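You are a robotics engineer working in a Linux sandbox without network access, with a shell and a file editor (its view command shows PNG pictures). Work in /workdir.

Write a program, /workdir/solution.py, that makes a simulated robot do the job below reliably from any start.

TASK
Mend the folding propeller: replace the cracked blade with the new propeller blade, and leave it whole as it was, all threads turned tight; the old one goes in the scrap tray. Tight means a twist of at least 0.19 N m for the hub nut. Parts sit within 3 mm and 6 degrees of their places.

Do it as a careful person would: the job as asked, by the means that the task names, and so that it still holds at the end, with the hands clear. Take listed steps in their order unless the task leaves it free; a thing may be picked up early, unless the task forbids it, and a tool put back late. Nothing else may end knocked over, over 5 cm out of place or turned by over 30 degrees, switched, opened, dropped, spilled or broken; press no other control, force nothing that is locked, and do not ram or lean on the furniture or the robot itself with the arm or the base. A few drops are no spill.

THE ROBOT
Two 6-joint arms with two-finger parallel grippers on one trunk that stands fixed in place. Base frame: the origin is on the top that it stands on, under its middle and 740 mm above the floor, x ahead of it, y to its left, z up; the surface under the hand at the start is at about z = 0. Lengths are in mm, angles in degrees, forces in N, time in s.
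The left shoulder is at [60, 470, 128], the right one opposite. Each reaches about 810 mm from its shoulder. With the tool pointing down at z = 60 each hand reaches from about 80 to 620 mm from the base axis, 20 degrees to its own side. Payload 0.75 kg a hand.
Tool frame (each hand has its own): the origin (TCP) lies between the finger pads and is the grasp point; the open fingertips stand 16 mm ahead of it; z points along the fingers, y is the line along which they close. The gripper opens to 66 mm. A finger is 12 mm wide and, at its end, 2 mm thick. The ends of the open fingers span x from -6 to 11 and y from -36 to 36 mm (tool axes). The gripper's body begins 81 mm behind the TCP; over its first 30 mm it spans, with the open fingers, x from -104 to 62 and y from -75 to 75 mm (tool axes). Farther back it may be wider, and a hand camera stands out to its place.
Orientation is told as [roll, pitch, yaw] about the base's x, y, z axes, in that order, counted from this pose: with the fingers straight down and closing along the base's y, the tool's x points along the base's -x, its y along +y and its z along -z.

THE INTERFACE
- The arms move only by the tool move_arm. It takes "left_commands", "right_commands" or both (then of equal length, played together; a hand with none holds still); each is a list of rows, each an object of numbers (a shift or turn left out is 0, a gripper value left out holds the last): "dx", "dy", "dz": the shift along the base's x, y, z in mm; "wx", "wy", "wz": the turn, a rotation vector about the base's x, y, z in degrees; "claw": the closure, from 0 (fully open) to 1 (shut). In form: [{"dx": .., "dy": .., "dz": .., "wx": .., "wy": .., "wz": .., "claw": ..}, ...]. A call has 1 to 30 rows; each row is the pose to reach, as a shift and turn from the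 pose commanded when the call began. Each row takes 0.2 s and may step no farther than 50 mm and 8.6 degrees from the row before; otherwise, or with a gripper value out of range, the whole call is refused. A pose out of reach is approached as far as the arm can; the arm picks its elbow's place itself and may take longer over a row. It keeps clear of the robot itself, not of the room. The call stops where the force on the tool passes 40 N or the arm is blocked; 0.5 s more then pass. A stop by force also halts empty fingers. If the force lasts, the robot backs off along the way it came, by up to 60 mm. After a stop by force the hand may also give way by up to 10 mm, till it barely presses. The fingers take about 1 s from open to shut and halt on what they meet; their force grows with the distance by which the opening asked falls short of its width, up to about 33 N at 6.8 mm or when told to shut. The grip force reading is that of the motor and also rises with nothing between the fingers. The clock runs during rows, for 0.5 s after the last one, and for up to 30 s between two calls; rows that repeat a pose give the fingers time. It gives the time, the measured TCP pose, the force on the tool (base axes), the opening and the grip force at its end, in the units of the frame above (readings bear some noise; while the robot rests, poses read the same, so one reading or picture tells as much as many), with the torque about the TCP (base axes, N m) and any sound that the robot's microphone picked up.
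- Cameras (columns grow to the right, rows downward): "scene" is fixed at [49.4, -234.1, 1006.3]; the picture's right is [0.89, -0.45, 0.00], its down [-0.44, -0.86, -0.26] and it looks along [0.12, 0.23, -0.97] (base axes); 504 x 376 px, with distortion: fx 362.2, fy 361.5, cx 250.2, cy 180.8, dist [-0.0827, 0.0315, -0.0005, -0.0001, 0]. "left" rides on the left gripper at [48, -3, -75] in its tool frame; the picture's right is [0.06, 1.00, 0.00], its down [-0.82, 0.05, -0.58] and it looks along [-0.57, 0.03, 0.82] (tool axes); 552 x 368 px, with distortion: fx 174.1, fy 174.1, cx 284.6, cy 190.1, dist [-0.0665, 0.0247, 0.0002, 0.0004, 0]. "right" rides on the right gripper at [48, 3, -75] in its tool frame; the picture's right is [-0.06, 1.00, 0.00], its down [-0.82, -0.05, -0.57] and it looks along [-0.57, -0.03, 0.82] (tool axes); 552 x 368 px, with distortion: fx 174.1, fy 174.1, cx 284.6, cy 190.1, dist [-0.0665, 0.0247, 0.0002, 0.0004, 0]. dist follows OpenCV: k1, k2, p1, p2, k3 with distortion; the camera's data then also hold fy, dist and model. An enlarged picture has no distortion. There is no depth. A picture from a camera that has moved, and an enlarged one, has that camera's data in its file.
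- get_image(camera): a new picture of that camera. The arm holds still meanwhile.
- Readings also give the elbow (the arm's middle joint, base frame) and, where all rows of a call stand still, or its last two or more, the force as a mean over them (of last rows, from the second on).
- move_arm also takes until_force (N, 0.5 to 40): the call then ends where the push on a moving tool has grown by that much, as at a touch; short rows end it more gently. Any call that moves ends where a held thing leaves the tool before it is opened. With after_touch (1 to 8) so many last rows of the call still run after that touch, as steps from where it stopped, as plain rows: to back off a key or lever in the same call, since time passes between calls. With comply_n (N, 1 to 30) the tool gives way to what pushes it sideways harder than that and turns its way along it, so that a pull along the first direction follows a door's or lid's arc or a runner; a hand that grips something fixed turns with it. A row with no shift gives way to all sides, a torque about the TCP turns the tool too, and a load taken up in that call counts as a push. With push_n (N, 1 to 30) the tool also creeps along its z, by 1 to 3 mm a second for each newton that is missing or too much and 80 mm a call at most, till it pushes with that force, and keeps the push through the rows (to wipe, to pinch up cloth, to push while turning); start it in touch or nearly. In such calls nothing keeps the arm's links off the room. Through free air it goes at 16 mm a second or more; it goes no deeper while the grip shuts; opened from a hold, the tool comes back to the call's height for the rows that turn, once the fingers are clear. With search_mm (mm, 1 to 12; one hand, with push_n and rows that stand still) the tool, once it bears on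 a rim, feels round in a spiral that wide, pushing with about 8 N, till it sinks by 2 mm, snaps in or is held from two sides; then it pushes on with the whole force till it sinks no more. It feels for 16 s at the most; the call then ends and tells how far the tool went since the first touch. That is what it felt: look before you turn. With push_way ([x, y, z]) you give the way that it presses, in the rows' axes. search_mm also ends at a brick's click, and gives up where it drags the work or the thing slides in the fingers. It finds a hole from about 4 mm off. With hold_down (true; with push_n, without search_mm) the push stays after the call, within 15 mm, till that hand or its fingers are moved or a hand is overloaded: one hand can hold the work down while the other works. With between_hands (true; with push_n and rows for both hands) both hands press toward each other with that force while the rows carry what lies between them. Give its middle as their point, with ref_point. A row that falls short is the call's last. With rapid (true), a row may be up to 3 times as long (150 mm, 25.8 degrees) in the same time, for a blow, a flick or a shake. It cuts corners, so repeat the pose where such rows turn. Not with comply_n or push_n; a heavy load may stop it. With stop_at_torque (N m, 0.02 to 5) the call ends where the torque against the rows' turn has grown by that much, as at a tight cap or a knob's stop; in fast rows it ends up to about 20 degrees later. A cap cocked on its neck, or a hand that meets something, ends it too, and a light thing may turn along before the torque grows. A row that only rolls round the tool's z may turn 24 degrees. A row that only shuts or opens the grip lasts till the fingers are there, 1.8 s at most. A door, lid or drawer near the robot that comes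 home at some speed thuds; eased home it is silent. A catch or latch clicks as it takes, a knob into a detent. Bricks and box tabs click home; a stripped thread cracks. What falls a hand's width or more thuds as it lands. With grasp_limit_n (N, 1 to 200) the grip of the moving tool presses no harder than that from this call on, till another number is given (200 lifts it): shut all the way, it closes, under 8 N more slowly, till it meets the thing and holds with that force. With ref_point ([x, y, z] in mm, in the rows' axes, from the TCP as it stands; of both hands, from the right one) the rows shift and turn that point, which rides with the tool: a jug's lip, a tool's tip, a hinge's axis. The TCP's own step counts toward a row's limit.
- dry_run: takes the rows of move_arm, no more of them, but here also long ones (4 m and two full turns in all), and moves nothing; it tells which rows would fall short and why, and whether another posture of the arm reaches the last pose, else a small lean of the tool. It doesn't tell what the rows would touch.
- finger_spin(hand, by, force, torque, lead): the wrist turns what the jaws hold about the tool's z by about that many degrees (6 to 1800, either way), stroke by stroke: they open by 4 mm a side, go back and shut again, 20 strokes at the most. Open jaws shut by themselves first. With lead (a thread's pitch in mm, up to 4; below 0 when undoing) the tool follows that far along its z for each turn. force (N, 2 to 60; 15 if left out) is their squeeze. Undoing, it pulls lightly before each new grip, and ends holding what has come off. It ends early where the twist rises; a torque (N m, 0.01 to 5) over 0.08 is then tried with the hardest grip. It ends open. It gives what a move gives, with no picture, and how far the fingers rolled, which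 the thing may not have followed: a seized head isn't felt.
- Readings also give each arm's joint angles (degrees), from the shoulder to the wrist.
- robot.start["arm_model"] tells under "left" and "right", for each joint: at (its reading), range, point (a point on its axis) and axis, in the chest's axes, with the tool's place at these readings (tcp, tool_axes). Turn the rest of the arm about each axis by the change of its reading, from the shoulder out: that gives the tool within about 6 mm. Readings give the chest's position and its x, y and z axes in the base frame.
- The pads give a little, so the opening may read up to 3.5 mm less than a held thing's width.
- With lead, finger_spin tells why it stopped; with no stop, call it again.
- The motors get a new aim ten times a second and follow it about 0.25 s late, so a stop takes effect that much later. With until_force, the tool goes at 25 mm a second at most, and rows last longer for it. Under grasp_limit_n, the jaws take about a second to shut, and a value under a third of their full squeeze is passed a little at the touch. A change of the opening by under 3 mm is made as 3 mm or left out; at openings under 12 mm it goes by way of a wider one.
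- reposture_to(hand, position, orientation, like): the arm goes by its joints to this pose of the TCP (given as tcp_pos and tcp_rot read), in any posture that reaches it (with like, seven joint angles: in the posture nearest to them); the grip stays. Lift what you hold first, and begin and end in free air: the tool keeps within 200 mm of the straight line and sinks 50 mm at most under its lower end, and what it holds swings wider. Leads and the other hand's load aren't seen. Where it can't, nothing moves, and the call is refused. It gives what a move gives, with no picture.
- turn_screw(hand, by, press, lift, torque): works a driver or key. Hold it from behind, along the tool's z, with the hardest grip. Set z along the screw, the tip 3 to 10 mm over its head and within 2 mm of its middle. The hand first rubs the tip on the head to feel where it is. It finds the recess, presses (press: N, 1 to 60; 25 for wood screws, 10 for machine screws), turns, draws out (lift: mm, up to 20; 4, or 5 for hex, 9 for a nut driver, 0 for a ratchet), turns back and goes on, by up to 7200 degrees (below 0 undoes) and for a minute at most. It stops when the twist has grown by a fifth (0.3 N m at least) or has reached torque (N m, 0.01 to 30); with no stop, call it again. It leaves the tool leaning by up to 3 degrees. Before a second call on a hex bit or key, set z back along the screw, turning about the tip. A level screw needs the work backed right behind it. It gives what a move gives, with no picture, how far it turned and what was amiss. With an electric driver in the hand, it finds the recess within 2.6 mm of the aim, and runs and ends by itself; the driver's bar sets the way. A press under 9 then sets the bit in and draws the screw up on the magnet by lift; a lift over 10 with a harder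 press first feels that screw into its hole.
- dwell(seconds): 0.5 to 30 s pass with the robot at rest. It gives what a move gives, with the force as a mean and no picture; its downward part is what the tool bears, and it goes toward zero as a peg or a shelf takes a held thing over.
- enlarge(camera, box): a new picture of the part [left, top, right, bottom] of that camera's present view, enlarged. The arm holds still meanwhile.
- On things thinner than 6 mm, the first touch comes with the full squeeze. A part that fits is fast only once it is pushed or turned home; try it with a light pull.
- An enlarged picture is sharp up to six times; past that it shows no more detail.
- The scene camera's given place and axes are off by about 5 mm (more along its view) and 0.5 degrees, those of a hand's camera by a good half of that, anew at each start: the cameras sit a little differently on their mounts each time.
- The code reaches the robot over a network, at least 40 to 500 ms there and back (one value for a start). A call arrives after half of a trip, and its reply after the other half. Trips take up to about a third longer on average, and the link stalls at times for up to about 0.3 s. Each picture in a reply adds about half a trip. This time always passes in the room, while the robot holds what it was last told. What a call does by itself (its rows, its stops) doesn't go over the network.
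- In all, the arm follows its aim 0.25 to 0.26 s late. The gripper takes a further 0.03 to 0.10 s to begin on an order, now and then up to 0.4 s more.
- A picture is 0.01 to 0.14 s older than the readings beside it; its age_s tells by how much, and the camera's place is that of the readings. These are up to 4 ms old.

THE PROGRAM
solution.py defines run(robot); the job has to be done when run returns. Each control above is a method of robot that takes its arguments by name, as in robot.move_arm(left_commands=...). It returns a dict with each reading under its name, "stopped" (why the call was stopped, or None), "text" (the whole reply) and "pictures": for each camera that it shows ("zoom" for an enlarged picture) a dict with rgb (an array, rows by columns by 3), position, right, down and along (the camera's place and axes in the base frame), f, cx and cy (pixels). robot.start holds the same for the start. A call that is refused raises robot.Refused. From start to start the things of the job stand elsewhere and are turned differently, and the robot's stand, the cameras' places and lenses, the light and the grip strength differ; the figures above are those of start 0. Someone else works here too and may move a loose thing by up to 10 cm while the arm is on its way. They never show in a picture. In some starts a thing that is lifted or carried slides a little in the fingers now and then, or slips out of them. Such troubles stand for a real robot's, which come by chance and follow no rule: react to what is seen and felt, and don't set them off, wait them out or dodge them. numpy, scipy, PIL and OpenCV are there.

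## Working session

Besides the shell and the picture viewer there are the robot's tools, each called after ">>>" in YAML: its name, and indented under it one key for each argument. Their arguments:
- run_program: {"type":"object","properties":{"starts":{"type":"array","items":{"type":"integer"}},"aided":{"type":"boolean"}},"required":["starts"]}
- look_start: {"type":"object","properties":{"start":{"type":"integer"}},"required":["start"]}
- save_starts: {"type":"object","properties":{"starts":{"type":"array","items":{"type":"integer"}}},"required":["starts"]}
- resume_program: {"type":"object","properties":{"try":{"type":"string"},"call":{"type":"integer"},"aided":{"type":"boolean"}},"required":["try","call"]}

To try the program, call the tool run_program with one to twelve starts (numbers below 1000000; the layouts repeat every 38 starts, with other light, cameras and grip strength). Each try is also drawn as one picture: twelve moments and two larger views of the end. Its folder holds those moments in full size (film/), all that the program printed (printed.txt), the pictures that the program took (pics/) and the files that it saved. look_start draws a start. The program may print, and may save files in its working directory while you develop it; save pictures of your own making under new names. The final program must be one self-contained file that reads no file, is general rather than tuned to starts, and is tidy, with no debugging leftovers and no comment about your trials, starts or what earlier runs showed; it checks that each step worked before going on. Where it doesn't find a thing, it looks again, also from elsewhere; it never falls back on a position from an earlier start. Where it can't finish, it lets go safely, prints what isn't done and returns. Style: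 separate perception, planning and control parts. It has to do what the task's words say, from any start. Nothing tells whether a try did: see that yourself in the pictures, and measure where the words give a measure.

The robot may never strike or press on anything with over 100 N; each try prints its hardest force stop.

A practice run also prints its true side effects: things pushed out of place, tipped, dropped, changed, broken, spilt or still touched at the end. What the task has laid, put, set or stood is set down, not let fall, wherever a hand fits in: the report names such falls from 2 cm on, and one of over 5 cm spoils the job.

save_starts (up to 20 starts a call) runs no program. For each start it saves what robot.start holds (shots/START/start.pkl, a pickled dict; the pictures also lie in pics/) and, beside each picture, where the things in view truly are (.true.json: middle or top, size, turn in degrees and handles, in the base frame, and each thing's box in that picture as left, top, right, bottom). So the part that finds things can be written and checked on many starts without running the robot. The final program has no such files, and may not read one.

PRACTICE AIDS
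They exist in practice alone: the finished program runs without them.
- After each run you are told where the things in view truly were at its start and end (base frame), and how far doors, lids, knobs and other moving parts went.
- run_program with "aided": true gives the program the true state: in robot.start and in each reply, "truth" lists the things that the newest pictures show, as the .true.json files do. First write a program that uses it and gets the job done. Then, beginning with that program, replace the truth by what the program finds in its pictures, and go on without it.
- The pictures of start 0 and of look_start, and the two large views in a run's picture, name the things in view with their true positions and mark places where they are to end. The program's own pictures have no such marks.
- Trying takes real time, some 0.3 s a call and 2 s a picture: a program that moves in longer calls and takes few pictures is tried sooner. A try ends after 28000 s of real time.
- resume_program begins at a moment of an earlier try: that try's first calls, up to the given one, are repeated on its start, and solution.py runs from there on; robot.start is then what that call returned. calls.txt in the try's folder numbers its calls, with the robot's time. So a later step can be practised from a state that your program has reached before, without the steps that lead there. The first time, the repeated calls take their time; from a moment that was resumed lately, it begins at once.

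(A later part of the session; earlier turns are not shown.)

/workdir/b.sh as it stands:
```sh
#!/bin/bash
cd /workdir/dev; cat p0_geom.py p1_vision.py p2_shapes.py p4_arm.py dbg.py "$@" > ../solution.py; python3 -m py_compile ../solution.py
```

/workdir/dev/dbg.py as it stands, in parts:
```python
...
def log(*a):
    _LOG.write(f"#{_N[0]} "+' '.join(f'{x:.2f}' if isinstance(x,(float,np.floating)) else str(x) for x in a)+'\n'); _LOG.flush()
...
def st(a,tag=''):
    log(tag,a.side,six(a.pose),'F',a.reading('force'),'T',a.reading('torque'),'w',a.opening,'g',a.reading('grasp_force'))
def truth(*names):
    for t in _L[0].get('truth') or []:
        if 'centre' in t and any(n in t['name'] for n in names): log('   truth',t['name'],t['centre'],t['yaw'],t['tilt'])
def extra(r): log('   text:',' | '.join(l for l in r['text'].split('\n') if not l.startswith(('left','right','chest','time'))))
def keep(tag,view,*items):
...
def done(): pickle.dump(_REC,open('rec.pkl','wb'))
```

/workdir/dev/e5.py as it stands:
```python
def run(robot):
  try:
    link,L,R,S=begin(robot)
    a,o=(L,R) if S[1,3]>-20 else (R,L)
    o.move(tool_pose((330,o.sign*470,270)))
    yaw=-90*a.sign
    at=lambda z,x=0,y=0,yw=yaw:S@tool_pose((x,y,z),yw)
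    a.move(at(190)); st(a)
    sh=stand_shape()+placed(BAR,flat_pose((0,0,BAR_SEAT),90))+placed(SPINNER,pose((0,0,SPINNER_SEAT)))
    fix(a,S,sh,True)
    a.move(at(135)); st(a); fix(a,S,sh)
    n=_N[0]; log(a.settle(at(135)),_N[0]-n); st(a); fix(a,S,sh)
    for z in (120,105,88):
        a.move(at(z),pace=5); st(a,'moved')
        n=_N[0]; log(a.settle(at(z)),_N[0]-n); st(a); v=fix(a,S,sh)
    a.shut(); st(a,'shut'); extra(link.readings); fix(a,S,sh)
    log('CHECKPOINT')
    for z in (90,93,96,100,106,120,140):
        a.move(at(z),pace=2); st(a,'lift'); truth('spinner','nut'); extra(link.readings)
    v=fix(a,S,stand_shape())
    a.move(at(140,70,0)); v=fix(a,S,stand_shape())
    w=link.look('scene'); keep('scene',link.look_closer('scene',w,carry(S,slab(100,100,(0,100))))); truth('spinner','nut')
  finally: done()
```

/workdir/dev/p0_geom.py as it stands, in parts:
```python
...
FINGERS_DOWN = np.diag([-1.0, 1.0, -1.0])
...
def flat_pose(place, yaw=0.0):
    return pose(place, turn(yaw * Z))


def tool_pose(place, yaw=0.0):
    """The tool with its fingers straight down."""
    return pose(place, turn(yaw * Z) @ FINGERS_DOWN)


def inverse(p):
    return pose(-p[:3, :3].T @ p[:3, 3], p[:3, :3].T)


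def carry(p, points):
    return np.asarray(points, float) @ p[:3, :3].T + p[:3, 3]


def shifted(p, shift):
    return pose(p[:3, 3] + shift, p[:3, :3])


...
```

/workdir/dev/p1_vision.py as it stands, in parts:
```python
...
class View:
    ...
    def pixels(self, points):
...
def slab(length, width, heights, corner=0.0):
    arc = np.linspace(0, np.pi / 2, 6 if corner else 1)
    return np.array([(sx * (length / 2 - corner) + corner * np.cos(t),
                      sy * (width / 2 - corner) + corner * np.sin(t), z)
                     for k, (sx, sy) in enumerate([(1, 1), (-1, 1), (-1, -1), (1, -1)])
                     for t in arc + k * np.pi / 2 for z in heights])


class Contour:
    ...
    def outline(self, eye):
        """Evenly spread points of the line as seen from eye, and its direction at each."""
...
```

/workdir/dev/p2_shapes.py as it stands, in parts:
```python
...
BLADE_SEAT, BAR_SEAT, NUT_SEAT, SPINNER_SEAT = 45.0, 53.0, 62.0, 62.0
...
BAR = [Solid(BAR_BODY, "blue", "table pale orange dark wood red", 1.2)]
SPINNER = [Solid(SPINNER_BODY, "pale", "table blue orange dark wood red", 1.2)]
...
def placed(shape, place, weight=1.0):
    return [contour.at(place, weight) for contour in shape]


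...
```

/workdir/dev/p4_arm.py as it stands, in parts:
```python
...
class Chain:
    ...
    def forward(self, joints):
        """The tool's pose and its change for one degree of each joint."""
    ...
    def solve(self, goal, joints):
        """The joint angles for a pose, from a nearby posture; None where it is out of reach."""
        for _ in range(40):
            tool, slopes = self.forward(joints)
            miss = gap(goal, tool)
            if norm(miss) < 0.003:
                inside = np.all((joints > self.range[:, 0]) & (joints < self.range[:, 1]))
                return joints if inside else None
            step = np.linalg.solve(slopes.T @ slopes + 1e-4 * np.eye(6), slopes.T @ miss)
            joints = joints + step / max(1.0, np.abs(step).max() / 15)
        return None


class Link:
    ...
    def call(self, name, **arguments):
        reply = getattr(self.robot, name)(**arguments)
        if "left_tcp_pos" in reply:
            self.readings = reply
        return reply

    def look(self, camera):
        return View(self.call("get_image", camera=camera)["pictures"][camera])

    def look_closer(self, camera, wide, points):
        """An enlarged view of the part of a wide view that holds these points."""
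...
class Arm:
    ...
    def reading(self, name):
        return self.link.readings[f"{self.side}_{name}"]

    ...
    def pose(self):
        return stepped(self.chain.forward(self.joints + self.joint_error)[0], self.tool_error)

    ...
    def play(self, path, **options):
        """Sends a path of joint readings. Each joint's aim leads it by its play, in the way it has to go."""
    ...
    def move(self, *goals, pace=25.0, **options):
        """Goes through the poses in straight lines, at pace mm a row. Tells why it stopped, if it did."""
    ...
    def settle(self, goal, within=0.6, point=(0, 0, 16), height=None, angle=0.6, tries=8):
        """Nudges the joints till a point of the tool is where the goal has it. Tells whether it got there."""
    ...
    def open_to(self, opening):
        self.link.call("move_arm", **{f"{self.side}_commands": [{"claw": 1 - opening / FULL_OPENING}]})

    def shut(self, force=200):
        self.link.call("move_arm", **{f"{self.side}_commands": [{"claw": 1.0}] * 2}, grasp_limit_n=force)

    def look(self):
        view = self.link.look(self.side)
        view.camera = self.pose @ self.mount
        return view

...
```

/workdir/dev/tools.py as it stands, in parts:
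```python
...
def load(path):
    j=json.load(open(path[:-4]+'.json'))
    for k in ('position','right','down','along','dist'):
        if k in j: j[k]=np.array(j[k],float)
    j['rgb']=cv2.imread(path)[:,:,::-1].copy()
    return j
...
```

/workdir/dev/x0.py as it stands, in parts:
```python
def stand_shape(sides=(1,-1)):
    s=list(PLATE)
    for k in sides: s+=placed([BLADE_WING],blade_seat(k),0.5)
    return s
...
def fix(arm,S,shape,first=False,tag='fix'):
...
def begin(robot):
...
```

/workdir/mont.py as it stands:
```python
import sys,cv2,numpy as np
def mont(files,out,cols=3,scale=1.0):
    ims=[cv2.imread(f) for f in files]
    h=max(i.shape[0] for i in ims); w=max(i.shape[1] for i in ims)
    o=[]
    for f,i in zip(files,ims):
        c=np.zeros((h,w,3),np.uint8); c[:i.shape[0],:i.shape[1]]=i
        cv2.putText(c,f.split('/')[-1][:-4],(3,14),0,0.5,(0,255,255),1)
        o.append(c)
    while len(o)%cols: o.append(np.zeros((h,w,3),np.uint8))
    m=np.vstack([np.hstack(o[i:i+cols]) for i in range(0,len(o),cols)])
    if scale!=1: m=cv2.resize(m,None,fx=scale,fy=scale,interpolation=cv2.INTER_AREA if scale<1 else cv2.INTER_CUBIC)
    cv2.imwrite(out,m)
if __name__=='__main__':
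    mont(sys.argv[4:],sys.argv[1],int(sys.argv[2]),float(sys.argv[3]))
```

View /tmp/m.png

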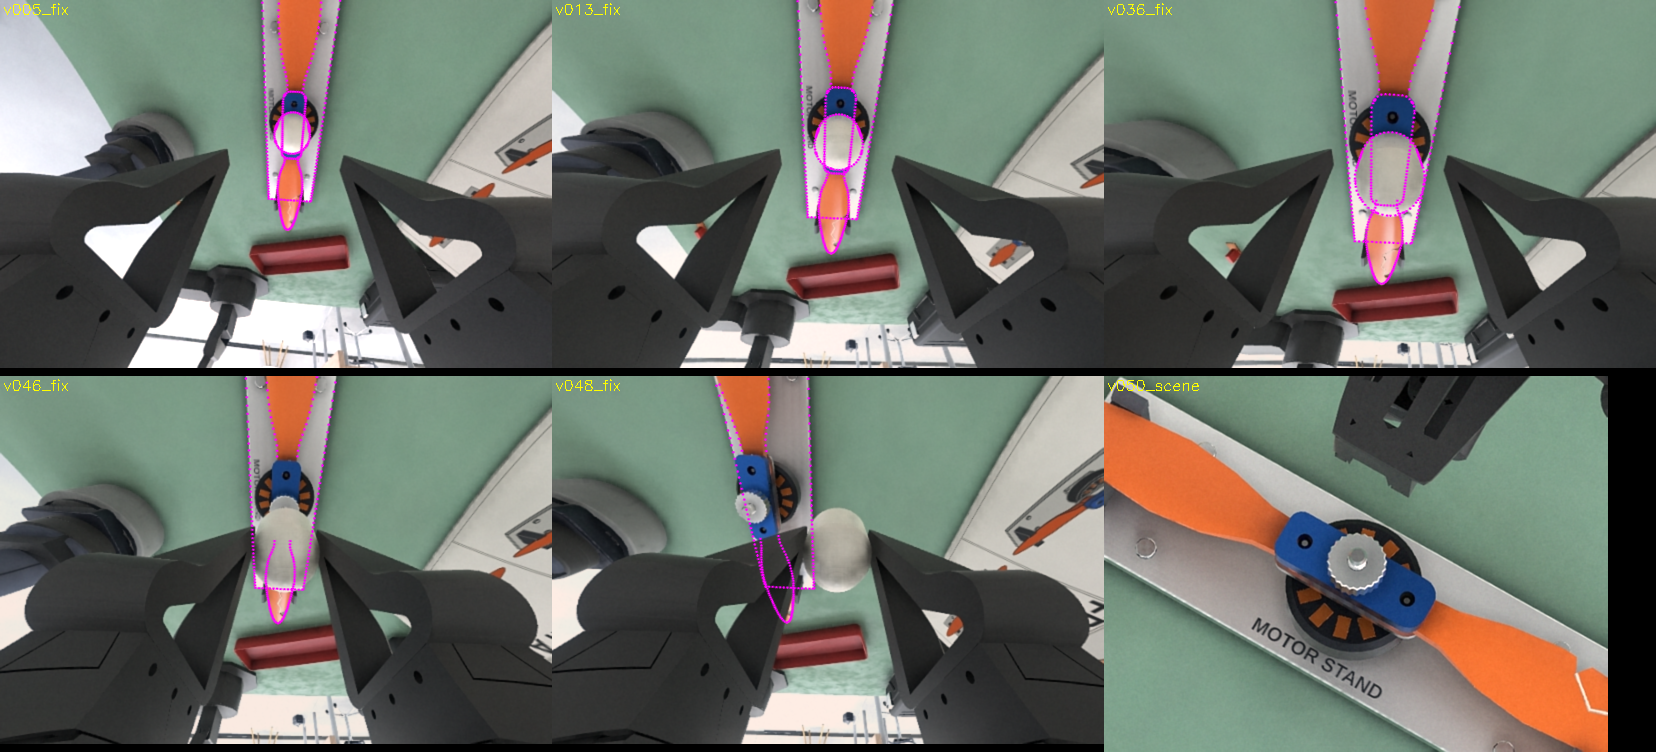

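```bash
cd /workdir; cat > dev/e6.py <<'E'
def closeup(a,S,tag,r=45,z=(30,95)):
    v=a.look(); zz=a.link.look_closer(a.side,v,carry(S,slab(2*r,2*r,z))); keep(tag,zz,([],S)); return zz
def put(a,S,x,y,ztcp,yaw,tag):
    a.move(S@tool_pose((x,y,130),yaw)); a.move(S@tool_pose((x,y,ztcp+15),yaw)); st(a,tag+' above')
    s=a.move(S@tool_pose((x,y,ztcp-6),yaw),pace=2,until_force=4); st(a,tag+' down'); truth(tag)
    a.open_to(60); truth(tag); a.move(S@tool_pose((x,y,130),yaw)); truth(tag)
def run(robot):
  try:
    link,L,R,S=begin(robot)
    a,o=(L,R) if S[1,3]>-20 else (R,L)
    o.move(tool_pose((330,o.sign*470,270)))
    yaw=-90*a.sign
    at=lambda z,x=0,y=0,yw=yaw:S@tool_pose((x,y,z),yw)
    a.move(at(190)); st(a)
    bar=placed(BAR,flat_pose((0,0,BAR_SEAT),90))
    sh=stand_shape()+bar+placed(SPINNER,pose((0,0,SPINNER_SEAT)))
    fix(a,S,sh,True)
    a.move(at(135)); st(a); fix(a,S,sh)
    a.move(at(88),pace=8); a.settle(at(88),1.0)
    a.shut(); st(a,'shut')
    a.move(at(140),pace=5)
    put(a,S,85,60,88-62,yaw,'spinner')
    sh=stand_shape()+bar
    a.move(at(125)); fix(a,S,sh); closeup(a,S,'nut')
    a.move(at(90,0,40)); fix(a,S,sh); closeup(a,S,'nut',30)
    a.move(at(100)); a.open_to(44)
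    a.move(at(82),pace=6); fix(a,S,sh); a.settle(at(82),0.7); st(a,'at nut'); closeup(a,S,'nut')
    log('CHECKPOINT')
    for k in range(4):
        r=link.call('finger_spin',hand=a.side,by=-720,force=25,lead=-1.25); extra(r); st(a,'spun'); truth('nut','bar'); log(r['time'],a.reading('joint angles'))
        closeup(a,S,'spun')
        if a.opening<28: break
    a.move(shifted(a.pose,40*Z),pace=5); st(a); truth('nut','bar'); closeup(a,S,'lifted')
  finally: done()
E
./b.sh x0.py e6.py
```

```text
(no output)
```

>>> run_program:
  starts: [3]
  aided: true

```text
start 3: the program ran to its end; ended at 95 s after 44 calls; force stops 0; side effects: none; picture: runs/009_start3/film.png
truly, at the start (base frame, mm): propeller blade middle [269.0, 372.0, 28.0], turned -5.0 degrees; propeller blade middle [215.0, 153.0, 49.0], turned 90.0 degrees; clamp bar middle [215.0, 50.0, 57.0], turned -90.0 degrees; spinner middle [215.0, 50.0, 85.0], turned -90.0 degrees; cracked blade middle [215.0, -53.0, 49.0], turned -90.0 degrees; scrap tray top [247.0, -273.0, 4.0], turned -72.0 degrees; blade rest middle [267.0, 372.0, 12.0], turned -95.0 degrees; leaflet middle [549.0, 48.0, 133.0], turned -94.0 degrees; scrap tray middle [247.0, -273.0, 14.0], turned -72.0 degrees; parts bin middle [550.0, 390.0, 30.0], turned -90.0 degrees; copper link middle [-20.0, -150.0, 8.0], turned -90.0 degrees; parts bin middle [550.0, 560.0, 30.0], turned -90.0 degrees
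truly, at the end (base frame, mm): propeller blade middle [269.0, 372.0, 28.0], turned -5.0 degrees; propeller blade middle [215.0, 153.0, 49.0], turned 90.0 degrees; clamp bar middle [215.0, 50.0, 58.0], turned -90.0 degrees; hub nut middle [215.0, 50.0, 70.0], turned 87.0 degrees; spinner middle [302.0, 113.0, 23.0], turned -90.0 degrees; cracked blade middle [215.0, -53.0, 49.0], turned -90.0 degrees; scrap tray top [247.0, -273.0, 4.0], turned -72.0 degrees; leaflet middle [549.0, 48.0, 133.0], turned -94.0 degrees; copper link middle [-20.0, -150.0, 8.0], turned -90.0 degrees; scrap tray middle [247.0, -273.0, 14.0], turned -72.0 degrees; field case middle [570.0, -380.0, 38.0], turned -90.0 degrees; blade rest middle [267.0, 372.0, 12.0], turned -95.0 degrees
```

```bash
cd /workdir; D=$(ls -d runs/* | tail -1); cat $D/log.txt; python3 mont.py /tmp/m.png 3 1 $D/v*_nut.png $D/v*_spun.png $D/v*_lifted.png
```

```text
#0 search 0.79 [217.5  60.   45.    0.    0.    0. ]
#1 scene [220.4   59.75  -7.     0.08   0.11  -0.74] 0.86
#3  left [219.4  60.2 184.8  -1.1   0.5 -91. ] F [-6.5, 16.8, -7.3] T [-0.01, 0.02, 0.01] w 66.10 g 0.10
#5 mount [-1.7   0.54  0.9   0.13 -0.33 -0.1 ] 1.00
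#5 search 0.48 [227.9   57.25  45.     0.     0.     1.26]
#5 fix [ 1.21 10.27  0.22 -2.33  3.01 -1.33] 0.75 555 [0.08 0.23 0.37 0.16 0.09 0.05]
#6  left [220.41  62.21 130.49  -0.67   0.6  -90.91] F [1.4, -3.9, 6.2] T [0.28, 0.2, -0.03] w 66.10 g 0.00
#7 fix [-0.04  0.6  -0.58  0.02 -0.15  0.13] 0.65 471 [0.06 0.19 0.3  0.14 0.07 0.04]
#13 shut left [220.31  60.    86.73   0.34  -0.3  -90.91] F [5.8, -19.2, -0.1] T [0.33, 0.04, 0.05] w 35.10 g 32.90
#16 spinner above left [303.66 119.87  45.58  -0.09  -0.6  -90.44] F [1.5, -3.5, 5.6] T [0.21, 0.22, 0.05] w 35.10 g 32.80
#17 STOPPED stopped in row 12 (left hand): the force on the tool changed by as much as was asked; the commanded pose now lies on the row's line, as far along as the tool got
#17 spinner down left [304.66 123.36  25.03  -0.16   0.33 -90.53] F [-1.9, 3.6, -1.3] T [-0.36, -0.24, -0.01] w 35.10 g 32.50
#17    truth spinner [303.0, 112.0, 23.0] -90.00 1
#18    truth spinner [302.0, 113.0, 23.0] -90.00 0
#19    truth spinner [302.0, 113.0, 23.0] -90.00 0
#21 fix [-0.36 -0.67 -0.15  0.05  0.04  0.  ] 0.75 423 [0.07 0.2  0.26 0.16 0.09 0.04]
#25 fix [ 2.1  -0.59  0.53  0.08  0.2  -0.04] 0.55 338 [0.06 0.41 0.22 0.12 0.09 0.04]
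#31 fix [-1.58  0.38 -0.89 -0.15 -0.13  0.04] 0.64 334 [0.06 0.19 0.19 0.14 0.08 0.04]
#36 at nut left [220.67  59.94  81.    -0.17  -0.03 -90.68] F [0.9, -3.3, 5.5] T [0.11, 0.07, 0.01] w 44.10 g 0.10
#38 CHECKPOINT
#39 STOPPED the arm has no room for the strokes
#39    text: fingers rolled: -174.0 | strokes: 6 | stopped: the arm has no room for the strokes
#39 spun left [221.41  56.27  79.84   0.86  -1.16 103.35] F [-4.7, 6.9, -0.1] T [-0.26, -0.39, -0.06] w 24.40 g 22.80
#39    truth clamp bar [215.0, 50.0, 58.0] -90.00 0
#39    truth hub nut [215.0, 50.0, 70.0] 82.00 0
#39 91.40 [70.7, 24.2, 0.0, 84.8, -2.9, 73.1, 175.3]
#42 STOPPED stopped in row 7 (left hand): the held thing left the tool; the commanded pose is now the measured one
#42  left [226.01  53.92 120.65   0.68  -0.48 103.78] F [-2.6, 9.8, -2.9] T [-0.34, -0.02, -0.01] w 0.00 g 25.80
#42    truth clamp bar [215.0, 50.0, 58.0] -90.00 0
#42    truth hub nut [215.0, 50.0, 70.0] 87.00 0
```

View /tmp/m.png

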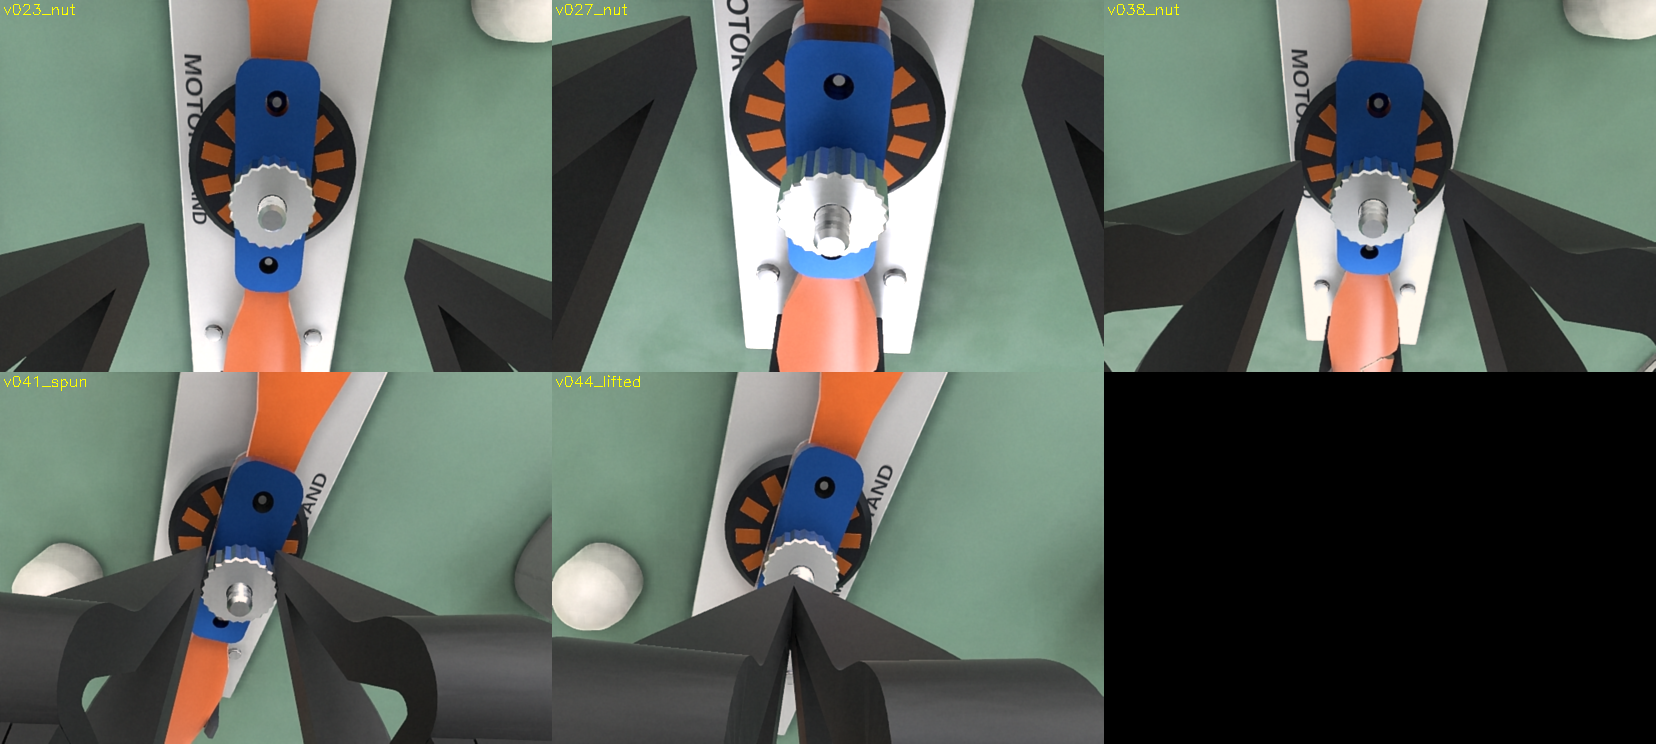

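```bash
cd /workdir; D=$(ls -d runs/* | tail -1); tail -22 $D/calls.txt | cut -c1-260; python3 - <<'E'
import pickle
s=pickle.load(open('/workdir/shots/3/start.pkl','rb'))
for k in ('left','right'): print(s['arm_model'][k])
r=pickle.load(open('/workdir/runs/009_start3/rec.pkl','rb'))
print(r[35][2]['text']); print(r[38][2]['text'])
E
ls $D/film
```

```text
23 32.6 s enlarge
24 34.0 s move_arm
25 34.2 s get_image
26 34.5 s get_image
27 34.7 s enlarge
28 35.9 s move_arm
29 37.0 s move_arm
30 38.5 s move_arm
31 38.7 s get_image
32 39.7 s move_arm
33 40.6 s move_arm
34 41.5 s move_arm
35 42.3 s move_arm
36 43.2 s move_arm
37 43.4 s get_image
38 43.6 s enlarge
39 91.4 s finger_spin
40 91.6 s get_image
41 91.8 s enlarge
42 94.6 s move_arm
43 94.8 s get_image
44 95.0 s enlarge
{'at': [39.05, 1.44, 0.0, 84.37, 0.09, 94.89, 39.0], 'range': [[-175.0, 175.0], [-104.0, 70.0], [0.0, 0.0], [2.0, 178.0], [-175.0, 175.0], [-105.0, 126.0], [-175.0, 175.0]], 'point': [[60.0, 470.0, -48.0], [60.0, 470.0, 0.0], [60.0, 470.0, 0.0], [112.1, 427.8, 298.4], [267.0, 302.1, 313.1], [344.4, 239.3, 320.4], [343.3, 239.9, 215.7]], 'axis': [[0.0, 0.0, -1.0], [0.63, 0.7766, 0.0], [0.0, 0.0, 0.0], [0.63, 0.7766, 0.0], [-0.7745, 0.6283, -0.0732], [0.6301, 0.7765, -0.0016], [0.0103, -0.0063, 0.9999]], 'slides': [False, False, False, False, False, False, False], 'tcp': [342.4, 240.5, 120.7], 'tool_axes': [[-1.0, 0.0002, 0.0096], [0.0003, 1.0, 0.0063], [-0.0096, 0.0063, -0.9999]]}
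{'at': [62.4, 32.58, 0.0, 38.45, 0.0, 109.78, 62.32], 'range': [[-175.0, 175.0], [-104.0, 70.0], [0.0, 0.0], [2.0, 178.0], [-175.0, 175.0], [-105.0, 126.0], [-175.0, 175.0]], 'point': [[60.0, -470.0, -48.0], [60.0, -470.0, 0.0], [60.0, -470.0, 0.0], [158.1, -282.4, 220.7], [245.7, -114.7, 285.7], [289.6, -30.9, 318.2], [288.9, -32.3, 213.5]], 'axis': [[0.0, 0.0, 1.0], [-0.8862, 0.4633, 0.0], [0.0, 0.0, 0.0], [-0.8862, 0.4633, 0.0], [0.4382, 0.8381, 0.325], [-0.8862, 0.4633, 0.0], [-0.0066, -0.0126, -0.9999]], 'slides': [False, False, False, False, False, False, False], 'tcp': [288.3, -33.4, 118.5], 'tool_axes': [[-1.0, -0.0005, 0.0058], [-0.0006, 0.9999, -0.0126], [-0.0058, -0.0126, -0.9999]]}
time: 43.2
left_tcp_pos: [218.5, 48.3, 81.6]
left_tcp_rot: [2.8, 1.9, -90.3]
left_force: [0.9, -3.3, 5.5]
left_torque: [0.11, 0.07, 0.01]
left_gripper_width: 44.1
left_grasp_force: 0.1
left_joint angles: [70.8, 22.7, 0.0, 86.8, -3.5, 71.4, -18.4]
left_elbow: [116.0, 309.1, 382.0]
right_tcp_pos: [332.2, -472.6, 275.4]
right_tcp_rot: [1.4, 0.6, 0.1]
right_force: [-0.3, -0.5, -1.1]
right_torque: [0.07, -0.08, 0.01]
right_gripper_width: 66.1
right_grasp_force: 0.0
right_joint angles: [-1.6, -15.4, 0.0, 97.4, 1.4, 98.8, -1.5]
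right_elbow: [38.2, -468.8, 432.8]
left joints allow a turn about the tool's z of: [150.0, -190.0]
chest position: [0.1, -0.1, 127.9]
chest axes: [[1.0, 0.0, 0.0], [0.0, 1.0, 0.0], [0.0, 0.0, 1.0]]
time: 91.4
left_tcp_pos: [218.9, 45.3, 79.8]
left_tcp_rot: [-2.6, -2.4, 103.8]
left_force: [-4.7, 6.9, -0.1]
left_torque: [-0.26, -0.39, -0.06]
left_gripper_width: 24.4
left_grasp_force: 22.8
left_joint angles: [70.7, 24.2, 0.0, 84.8, -2.9, 73.1, 175.3]
left_elbow: [119.0, 302.9, 377.1]
right_tcp_pos: [332.2, -472.6, 275.3]
right_tcp_rot: [1.4, 0.7, 0.1]
right_force: [-0.8, -0.7, 0.5]
right_torque: [0.03, -0.04, 0.02]
right_gripper_width: 66.1
right_grasp_force: 0.0
right_joint angles: [-1.5, -15.4, 0.0, 97.3, 1.4, 98.8, -1.5]
right_elbow: [38.2, -468.8, 432.8]
chest position: [0.1, -0.1, 127.9]
chest axes: [[1.0, 0.0, 0.0], [0.0, 1.0, 0.0], [0.0, 0.0, 1.0]]
fingers rolled: -174.0
strokes: 6
stopped: the arm has no room for the strokes
00_0s.png
01_9s.png
02_14s.png
03_14s.png
04_21s.png
05_27s.png
06_32s.png
07_38s.png
08_44s.png
09_44s.png
10_91s.png
11_95s.png
```

View /workdir/runs/009_start3/film.png

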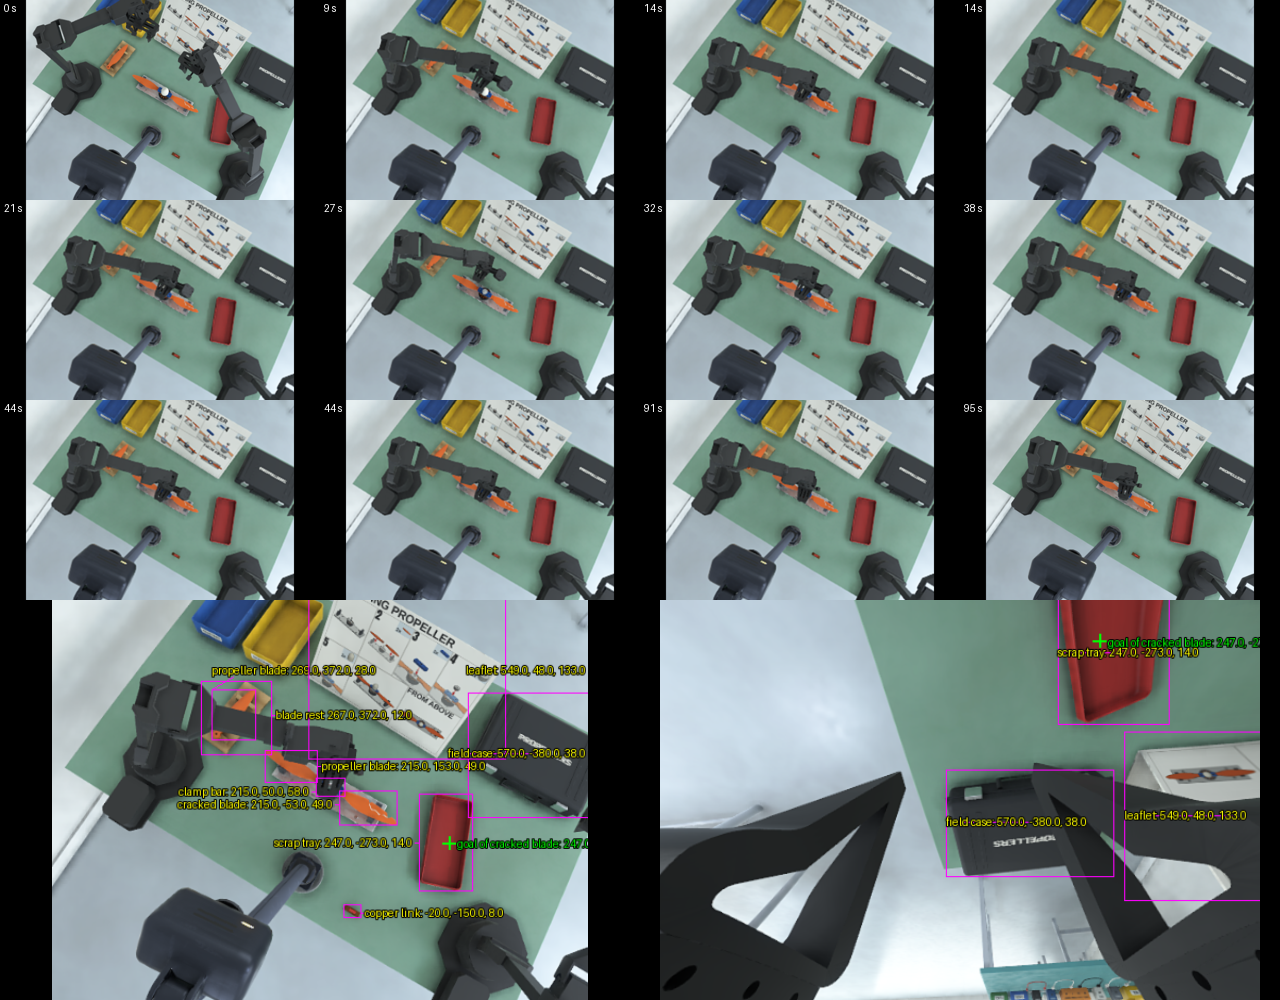

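```bash
cd /workdir; df -h /workdir | tail -1; nproc; free -g | head -2; cat > dev/dbg.py <<'E'
import pickle, os, glob, json, time, traceback
np.set_printoptions(precision=2, suppress=True, linewidth=170)
_LOG=open('log.txt','w'); _N=[0]; _REC=[]; _L=[None]; _T=[0.0]
REPLAY=None
KEEP=True
def log(*a):
    _LOG.write(f"#{_N[0]} "+' '.join(f'{x:.2f}' if isinstance(x,(float,np.floating)) else str(x) for x in a)+'\n'); _LOG.flush()
def six(p):
    R=p[:3,:3]
    if R[2,2]<0: R=R@FINGERS_DOWN
    return np.r_[p[:3,3],Rotation.from_matrix(R).as_euler('xyz',degrees=True)]
def _pack(r):
    r=dict(r); r['pictures']={k:{**v,'rgb':cv2.imencode('.png',np.asarray(v['rgb'],np.uint8))[1].tobytes()} for k,v in (r.get('pictures') or {}).items()}
    return r
def _unpack(r):
    r=dict(r); r['pictures']={k:{**v,'rgb':cv2.imdecode(np.frombuffer(v['rgb'],np.uint8),1)} for k,v in (r.get('pictures') or {}).items()}
    return r
class Rec:
    def __init__(self,robot):
        self.robot=robot; self.old=[]; self.Refused=robot.Refused
        self.start=robot.start
        if REPLAY:
            old=pickle.load(open(f'/workdir/runs/{REPLAY[0]}/rec.pkl','rb'))
            self.start=_unpack(old[0][2]); self.old=old[1:REPLAY[1]+1]
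        _REC.append(('start',{},_pack(self.start))); _L[0]=self.start
    def __getattr__(self,name):
        def f(**kw):
            if self.old:
                n,k,r=self.old.pop(0); assert n==name,(n,name,_N[0])
                r=_unpack(r)
            else:
                try: r=getattr(self.robot,name)(**kw)
                except self.Refused as e:
                    log('REFUSED',name,e); raise
            _N[0]+=1; _L[0]=r; _REC.append((name,kw,_pack(r))); _T[0]=r.get('time',_T[0])
            if r.get('stopped'): log('STOPPED',name,r['stopped'][:110])
            for l in r['text'].split('\n'):
                if l.startswith('heard'): log(l)
            return r
        return f
def st(a,tag=''):
    log(tag,a.side,six(a.pose),'F',a.reading('force'),'T',a.reading('torque'),'w',a.opening,'g',a.reading('grasp_force'),'t',_T[0])
def truth(*names):
    for t in _L[0].get('truth') or []:
        if 'centre' in t and any(n in t['name'] for n in names): log('   truth',t['name'],t['centre'],t['yaw'],t['tilt'])
def extra(r): log('   text:',' | '.join(l for l in r['text'].split('\n') if not l.startswith(('left','right','chest','time'))))
def keep(tag,view,*items):
    if not KEEP: return
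    im=np.clip(view.image,0,255).astype(np.uint8)[:,:,::-1].copy()
    im[view.hidden>0]=im[view.hidden>0]*0.7+np.array([40,0,0])
    v=copy.copy(view); v.image=v.image.astype(np.uint8)
    if KEEP==2 or KEEP is True: pickle.dump((v.__dict__,[p for s,p in items]),open(f'v{_N[0]:03d}_{tag}.pkl','wb'))
    for shape,place in items:
        for c in shape:
            pts=c.outline(carry(inverse(place),view.camera[:3,3]))[0]
            if len(pts):
                for u in view.pixels(carry(place,pts))[::2]:
                    if abs(u).max()<2000: cv2.circle(im,tuple(np.round(u*8).astype(int)),5,(255,0,255),-1,cv2.LINE_AA,3)
    cv2.imwrite(f'v{_N[0]:03d}_{tag}.png',im)
def done(): pickle.dump(_REC,open('rec.pkl','wb'))
E
python3 - <<'E'
import re
s=open('/workdir/dev/e6.py').read()
s=s.replace("def run(robot):\n  try:\n","def run(robot):\n  robot=Rec(robot)\n  try:\n")
i=s.index("    log('CHECKPOINT')")
head=s[:i]
open('/workdir/dev/e7.py','w').write(head+'''    log('CHECKPOINT',os.path.exists('/workdir/runs/009_start3/log.txt'),os.getcwd())
    for by in (-60,-120,-240):
        r=link.call('finger_spin',hand=a.side,by=by,force=25,lead=-1.25); extra(r); st(a,'spun'); truth('nut','bar'); log(r['time'],a.reading('joint angles'))
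        closeup(a,S,'spun'); truth('nut')
    r=link.call('finger_spin',hand=a.side,by=-360,force=25); extra(r); st(a,'spun'); truth('nut','bar'); log(r['time'],a.reading('joint angles'))
    closeup(a,S,'spun'); truth('nut')
  finally: done()
''')
E
./b.sh x0.py e7.py
```

```text
/dev/vda        252G  1.7G   80G   3% /
2
               total        used        free      shared  buff/cache   available
Mem:               3           0           3           0           0           3
```

>>> run_program:
  starts: [3]
  aided: true

```text
start 3: the program ran to its end; ended at 179 s after 48 calls; force stops 0; side effects: blade stand is still touched; picture: runs/010_start3/film.png
truly, at the start (base frame, mm): propeller blade middle [269.0, 372.0, 28.0], turned -5.0 degrees; propeller blade middle [215.0, 153.0, 49.0], turned 90.0 degrees; clamp bar middle [215.0, 50.0, 57.0], turned -90.0 degrees; spinner middle [215.0, 50.0, 85.0], turned -90.0 degrees; cracked blade middle [215.0, -53.0, 49.0], turned -90.0 degrees; scrap tray top [247.0, -273.0, 4.0], turned -72.0 degrees; blade rest middle [267.0, 372.0, 12.0], turned -95.0 degrees; leaflet middle [549.0, 48.0, 133.0], turned -94.0 degrees; scrap tray middle [247.0, -273.0, 14.0], turned -72.0 degrees; parts bin middle [550.0, 390.0, 30.0], turned -90.0 degrees; copper link middle [-20.0, -150.0, 8.0], turned -90.0 degrees; parts bin middle [550.0, 560.0, 30.0], turned -90.0 degrees
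truly, at the end (base frame, mm): propeller blade middle [269.0, 372.0, 28.0], turned -5.0 degrees; propeller blade middle [215.0, 153.0, 49.0], turned 90.0 degrees; clamp bar middle [215.0, 50.0, 58.0], turned -89.0 degrees; hub nut middle [215.0, 50.0, 71.0], turned -119.0 degrees; spinner middle [301.0, 111.0, 23.0], turned -90.0 degrees; cracked blade middle [215.0, -53.0, 49.0], turned -90.0 degrees; scrap tray top [247.0, -273.0, 4.0], turned -72.0 degrees; copper link middle [-20.0, -150.0, 8.0], turned -90.0 degrees; leaflet middle [549.0, 48.0, 133.0], turned -94.0 degrees; scrap tray middle [247.0, -273.0, 14.0], turned -72.0 degrees; blade rest middle [267.0, 372.0, 12.0], turned -95.0 degrees; field case middle [570.0, -380.0, 38.0], turned -90.0 degrees
```

```bash
cd /workdir; D=$(ls -d runs/* | tail -1); tail -32 $D/log.txt
```

```text
#20 fix [-0.66 -1.12 -0.23  0.22  0.05 -0.04] 0.77 432 [0.07 0.19 0.26 0.15 0.09 0.04]
#24 fix [ 2.58  0.06  0.58 -0.15  0.12  0.07] 0.56 341 [0.06 0.4  0.22 0.13 0.09 0.04]
#30 fix [-1.97  0.13 -0.81 -0.02 -0.08 -0.01] 0.63 328 [0.06 0.18 0.18 0.13 0.08 0.04]
#34 at nut left [220.51  59.88  81.64   0.22   0.16 -90.79] F [6.4, -19.5, -0.1] T [0.36, 0.1, 0.09] w 44.10 g 0.10 t 40.20
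#36 CHECKPOINT True /workdir/runs/010_start3
#37 STOPPED finger_spin the arm has no room for the strokes
#37    text: fingers rolled: -52.0 | strokes: 4 | stopped: the arm has no room for the strokes
#37 spun left [219.51  58.16  77.9   -1.07   0.51  34.13] F [1.2, -5.7, 0.2] T [0.36, -0.03, -0.11] w 24.40 g 22.40 t 74.00
#37    truth clamp bar [215.0, 50.0, 58.0] -89.00 0
#37    truth hub nut [215.0, 50.0, 70.0] -39.00 0
#37 74.00 [71.0, 22.4, 0.0, 88.1, -3.3, 69.1, 106.4]
#39    truth hub nut [215.0, 50.0, 70.0] -39.00 0
#40    text: fingers rolled: -120.0 | strokes: 3
#40 spun left [220.58  58.46  78.17  -0.99   0.32  32.03] F [1.3, -2.4, 1.7] T [0.3, 0.18, 0.03] w 38.30 g 0.10 t 101.30
#40    truth clamp bar [215.0, 50.0, 58.0] -89.00 0
#40    truth hub nut [215.0, 50.0, 70.0] 79.00 0
#40 101.30 [70.9, 22.5, 0.0, 87.9, -3.4, 69.4, 104.3]
#42    truth hub nut [215.0, 50.0, 70.0] 79.00 0
#43 STOPPED finger_spin the grip shut on nothing
#43    text: fingers rolled: -163.0 | strokes: 3 | stopped: the grip shut on nothing
#43 spun left [223.01  57.8   55.67   0.87   0.39 103.85] F [-1.6, -5.4, 5.6] T [0.45, -0.37, -0.03] w 33.30 g 24.20 t 176.60
#43    truth clamp bar [215.0, 50.0, 58.0] -89.00 0
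#43    truth hub nut [215.0, 50.0, 71.0] -119.00 0
#43 176.60 [70.3, 24.8, 0.0, 88.8, -2.6, 66.9, 175.2]
#45    truth hub nut [215.0, 50.0, 71.0] -119.00 0
#46 STOPPED finger_spin the jaws are shut, and hold nothing
#46    text: fingers rolled: 0.0 | strokes: 0 | stopped: the jaws are shut, and hold nothing
#46 spun left [222.15  57.47  55.66   0.69   0.37 103.56] F [-4.9, 1.0, 3.8] T [0.05, -0.64, -0.09] w 32.50 g 33.10 t 178.10
#46    truth clamp bar [215.0, 50.0, 58.0] -89.00 0
#46    truth hub nut [215.0, 50.0, 71.0] -119.00 0
#46 178.10 [70.5, 24.8, 0.0, 88.8, -2.8, 66.9, 175.2]
#48    truth hub nut [215.0, 50.0, 71.0] -119.00 0
```

```bash
cd /workdir; python3 - <<'E'
s=open('/workdir/dev/e7.py').read()
i=s.index("    log('CHECKPOINT'")
open('/workdir/dev/e8.py','w').write("REPLAY=('010_start3',34)\n"+'''
def roll(a,deg,step=23.,**o):
    n=int(np.ceil(abs(deg)/step)); j=a.joints
    sgn=np.sign(a.chain.forward(j)[1][5,5])
    return a.play([j+np.eye(6)[5]*sgn*deg*k/n for k in range(1,n+1)],**o)
'''+s[:i].replace("st(a,'at nut'); closeup(a,S,'nut')","st(a,'at nut')")+'''
    roll(a,-10); st(a,'free-'); roll(a,10); st(a,'free+')
    a.shut(); st(a,'shut')
    for k in range(8):
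        roll(a,2); st(a,'roll'); truth('nut'); log(a.lead)
    roll(a,128); st(a,'roll'); truth('nut','bar')
    for k in range(9):
        a.open_to(38); roll(a,-144); st(a,'back')
        a.shut(); st(a,'shut'); roll(a,144); st(a,'roll'); truth('nut','bar')
        z0=a.pose[2,3]
        a.move(shifted(a.pose,3*Z),pace=1.5); st(a,'pull'); truth('nut','bar')
        if a.pose[2,3]-z0>2: 
            a.move(shifted(a.pose,4*Z),pace=1.5); st(a,'pull'); truth('nut','bar')
            if a.pose[2,3]-z0>5: break
    closeup(a,S,'spun')
  finally: done()
''')
E
./b.sh x0.py e8.py
```

```text
(no output)
```

>>> resume_program:
  try: "010_start3"
  call: 34
  aided: true

```text
start 3: the program ran to its end; ended at 80 s after 30 calls; force stops 1, the hardest at 40 N; side effects: none; picture: runs/011_start3/film.png
truly, at the start (base frame, mm): propeller blade middle [269.0, 372.0, 28.0], turned -5.0 degrees; propeller blade middle [215.0, 153.0, 49.0], turned 90.0 degrees; clamp bar middle [215.0, 50.0, 57.0], turned -90.0 degrees; spinner middle [215.0, 50.0, 85.0], turned -90.0 degrees; cracked blade middle [215.0, -53.0, 49.0], turned -90.0 degrees; scrap tray top [247.0, -273.0, 4.0], turned -72.0 degrees; blade rest middle [267.0, 372.0, 12.0], turned -95.0 degrees; leaflet middle [549.0, 48.0, 133.0], turned -94.0 degrees; scrap tray middle [247.0, -273.0, 14.0], turned -72.0 degrees; parts bin middle [550.0, 390.0, 30.0], turned -90.0 degrees; copper link middle [-20.0, -150.0, 8.0], turned -90.0 degrees; parts bin middle [550.0, 560.0, 30.0], turned -90.0 degrees
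truly, at the end (base frame, mm): propeller blade middle [269.0, 372.0, 28.0], turned -5.0 degrees; propeller blade middle [215.0, 153.0, 49.0], turned 90.0 degrees; clamp bar middle [215.0, 50.0, 58.0], turned -90.0 degrees; hub nut middle [215.0, 50.0, 70.0], turned -160.0 degrees; cracked blade middle [215.0, -53.0, 49.0], turned -90.0 degrees; scrap tray top [247.0, -273.0, 4.0], turned -72.0 degrees; leaflet middle [549.0, 48.0, 133.0], turned -94.0 degrees; copper link middle [-20.0, -150.0, 8.0], turned -90.0 degrees; scrap tray middle [247.0, -273.0, 14.0], turned -72.0 degrees; blade rest middle [267.0, 372.0, 12.0], turned -95.0 degrees; field case middle [570.0, -380.0, 38.0], turned -90.0 degrees
```

```bash
cd /workdir; D=$(ls -d runs/* | tail -1); echo $D; sed -n '/at nut/,$p' $D/log.txt | cut -c1-170
```

```text
runs/011_start3
#34 at nut left [220.51  59.88  81.64   0.22   0.16 -90.79] F [6.4, -19.5, -0.1] T [0.36, 0.1, 0.09] w 44.10 g 0.10 t 40.20
#35 free- left [ 220.05   59.53   81.43   -0.08   -0.24 -100.65] F [5.3, -19.4, 0.0] T [0.28, 0.12, 0.04] w 44.10 g 0.10 t 42.00
#36 free+ left [220.25  59.66  80.82  -0.03  -0.27 -91.04] F [5.6, -18.2, -0.2] T [0.23, 0.18, 0.02] w 44.10 g 0.10 t 42.90
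#37 shut left [220.43  60.1   80.88   0.15  -0.24 -90.55] F [5.9, -19.1, -0.2] T [0.44, 0.04, 0.1] w 24.90 g 32.80 t 44.40
#38 roll left [220.43  60.09  80.89   0.11  -0.27 -89.14] F [5.9, -18.4, -0.3] T [0.41, 0.13, -0.14] w 24.90 g 32.90 t 45.30
#38 [-0.11 -1.04  0.19 -0.13  0.41  0.31]
#39 roll left [220.34  60.11  80.88   0.15  -0.36 -87.13] F [6.2, -16.9, 0.0] T [0.46, 0.18, -0.12] w 24.90 g 33.20 t 46.10
#39 [-0.13 -0.97  0.07 -0.1   0.55  0.27]
#40 roll left [220.24  60.12  80.96   0.2   -0.36 -85.33] F [5.8, -17.7, 0.3] T [0.39, 0.24, -0.11] w 24.90 g 32.70 t 47.00
#40 [-0.17 -0.95  0.06 -0.04  0.55  0.31]
#41 roll left [220.24  60.11  80.97   0.14  -0.34 -83.13] F [6.1, -17.0, 0.1] T [0.47, 0.12, -0.09] w 24.90 g 33.30 t 47.90
#41 [-0.15 -0.97  0.1  -0.08  0.5   0.14]
#42 roll left [220.14  60.04  80.94   0.28  -0.39 -80.73] F [5.9, -14.8, -0.5] T [0.15, 0.44, -0.02] w 24.90 g 33.00 t 48.80
#42 [-0.23 -0.93  0.03  0.07  0.6  -0.27]
#43 roll left [220.04  60.06  81.01   0.43  -0.34 -78.33] F [5.5, -14.8, 0.7] T [0.21, 0.45, -0.04] w 24.90 g 33.10 t 49.60
#43 [-0.32 -0.94  0.05  0.25  0.55 -0.28]
#44 roll left [219.94  60.06  81.01   0.38  -0.41 -75.92] F [3.8, -10.6, -4.2] T [-0.12, 0.23, -0.08] w 24.90 g 33.20 t 50.50
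#44 [-0.32 -0.9  -0.    0.21  0.6  -0.12]
#45 roll left [219.84  59.97  81.1    0.44  -0.44 -73.22] F [-1.4, 5.8, -10.3] T [-0.55, 0.02, -0.09] w 24.90 g 32.40 t 51.40
#45 [-0.34 -0.89 -0.    0.29  0.6  -0.51]
#46 roll left [218.84  55.3   82.87   0.33  -1.57  54.41] F [0.0, -1.0, -12.1] T [-0.36, -0.17, -0.12] w 24.40 g 32.60 t 53.30
#46    truth clamp bar [215.0, 50.0, 58.0] -90.00 0
#48 back left [218.77  62.39  83.8   -0.57   2.98 -87.91] F [-2.4, 4.5, -4.5] T [-0.3, -0.04, -0.02] w 38.30 g 0.00 t 56.40
#49 shut left [220.26  62.49  84.2   -0.56   2.96 -88.11] F [-2.0, 1.8, -1.2] T [-0.1, -0.31, -0.07] w 24.10 g 32.80 t 57.90
#50 roll left [217.99  53.76  84.75   0.75  -1.45  54.89] F [-0.3, -0.2, -12.1] T [-0.51, 0.08, -0.11] w 23.80 g 33.10 t 60.00
#50    truth clamp bar [215.0, 50.0, 58.0] -90.00 0
#51 pull left [218.18  53.39  84.84   1.24  -2.04  55.55] F [-4.4, 9.7, -17.9] T [-0.67, -0.28, -0.12] w 23.80 g 32.50 t 61.10
#51    truth clamp bar [215.0, 50.0, 58.0] -90.00 0
#53 back left [220.56  54.4   95.04  -0.62   2.98 -87.77] F [-2.2, 4.6, -4.9] T [-0.14, -0.08, 0.05] w 38.00 g 0.00 t 64.50
#54 shut left [221.15  54.61  95.34  -0.61   2.87 -87.86] F [-1.8, 3.4, 0.1] T [-0.15, -0.27, -0.03] w 7.50 g 33.40 t 66.10
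#55 roll left [224.48  62.22  95.91   2.92  -3.89  55.26] F [0.6, 7.6, 3.7] T [-0.33, -0.08, -0.48] w 7.50 g 32.90 t 68.40
#55    truth clamp bar [215.0, 50.0, 58.0] -90.00 0
#56 STOPPED move_arm stopped in row 2 (left hand): the force on the tool passed its limit at 40 N (the readings are from after the 
#56 pull left [224.28  62.18  96.03   3.16  -4.09  55.75] F [-1.1, 3.3, 0.3] T [-0.13, -0.06, 0.01] w 7.50 g 32.40 t 69.60
#56    truth clamp bar [215.0, 50.0, 58.0] -90.00 0
#58 back left [224.2   63.8   98.84  -1.27   6.72 -87.78] F [-6.6, 18.4, -4.2] T [-0.35, -0.02, 0.04] w 38.30 g 0.00 t 72.90
#59 shut left [224.31  63.39  99.14  -1.35   6.68 -88.48] F [-6.2, 17.9, -3.1] T [-0.21, 0.05, 0.02] w 0.00 g 22.90 t 74.60
#60 roll left [221.94  65.68 100.29   5.86  -6.    55.02] F [-9.0, 23.1, -0.1] T [-0.3, 0.05, -0.11] w 0.00 g 23.00 t 76.70
#60    truth clamp bar [215.0, 50.0, 58.0] -90.00 0
#61 pull left [223.25  60.98 103.15   5.61  -6.03  55.55] F [-4.3, 10.5, -5.4] T [0.32, 0.15, 0.03] w 0.00 g 23.60 t 77.80
#61    truth clamp bar [215.0, 50.0, 58.0] -90.00 0
#62 pull left [226.06  54.15 112.77   4.48  -5.28  55.65] F [-4.1, 11.3, -6.9] T [-0.35, -0.04, -0.03] w 0.00 g 23.40 t 79.10
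#62    truth clamp bar [215.0, 50.0, 58.0] -90.00 0
```

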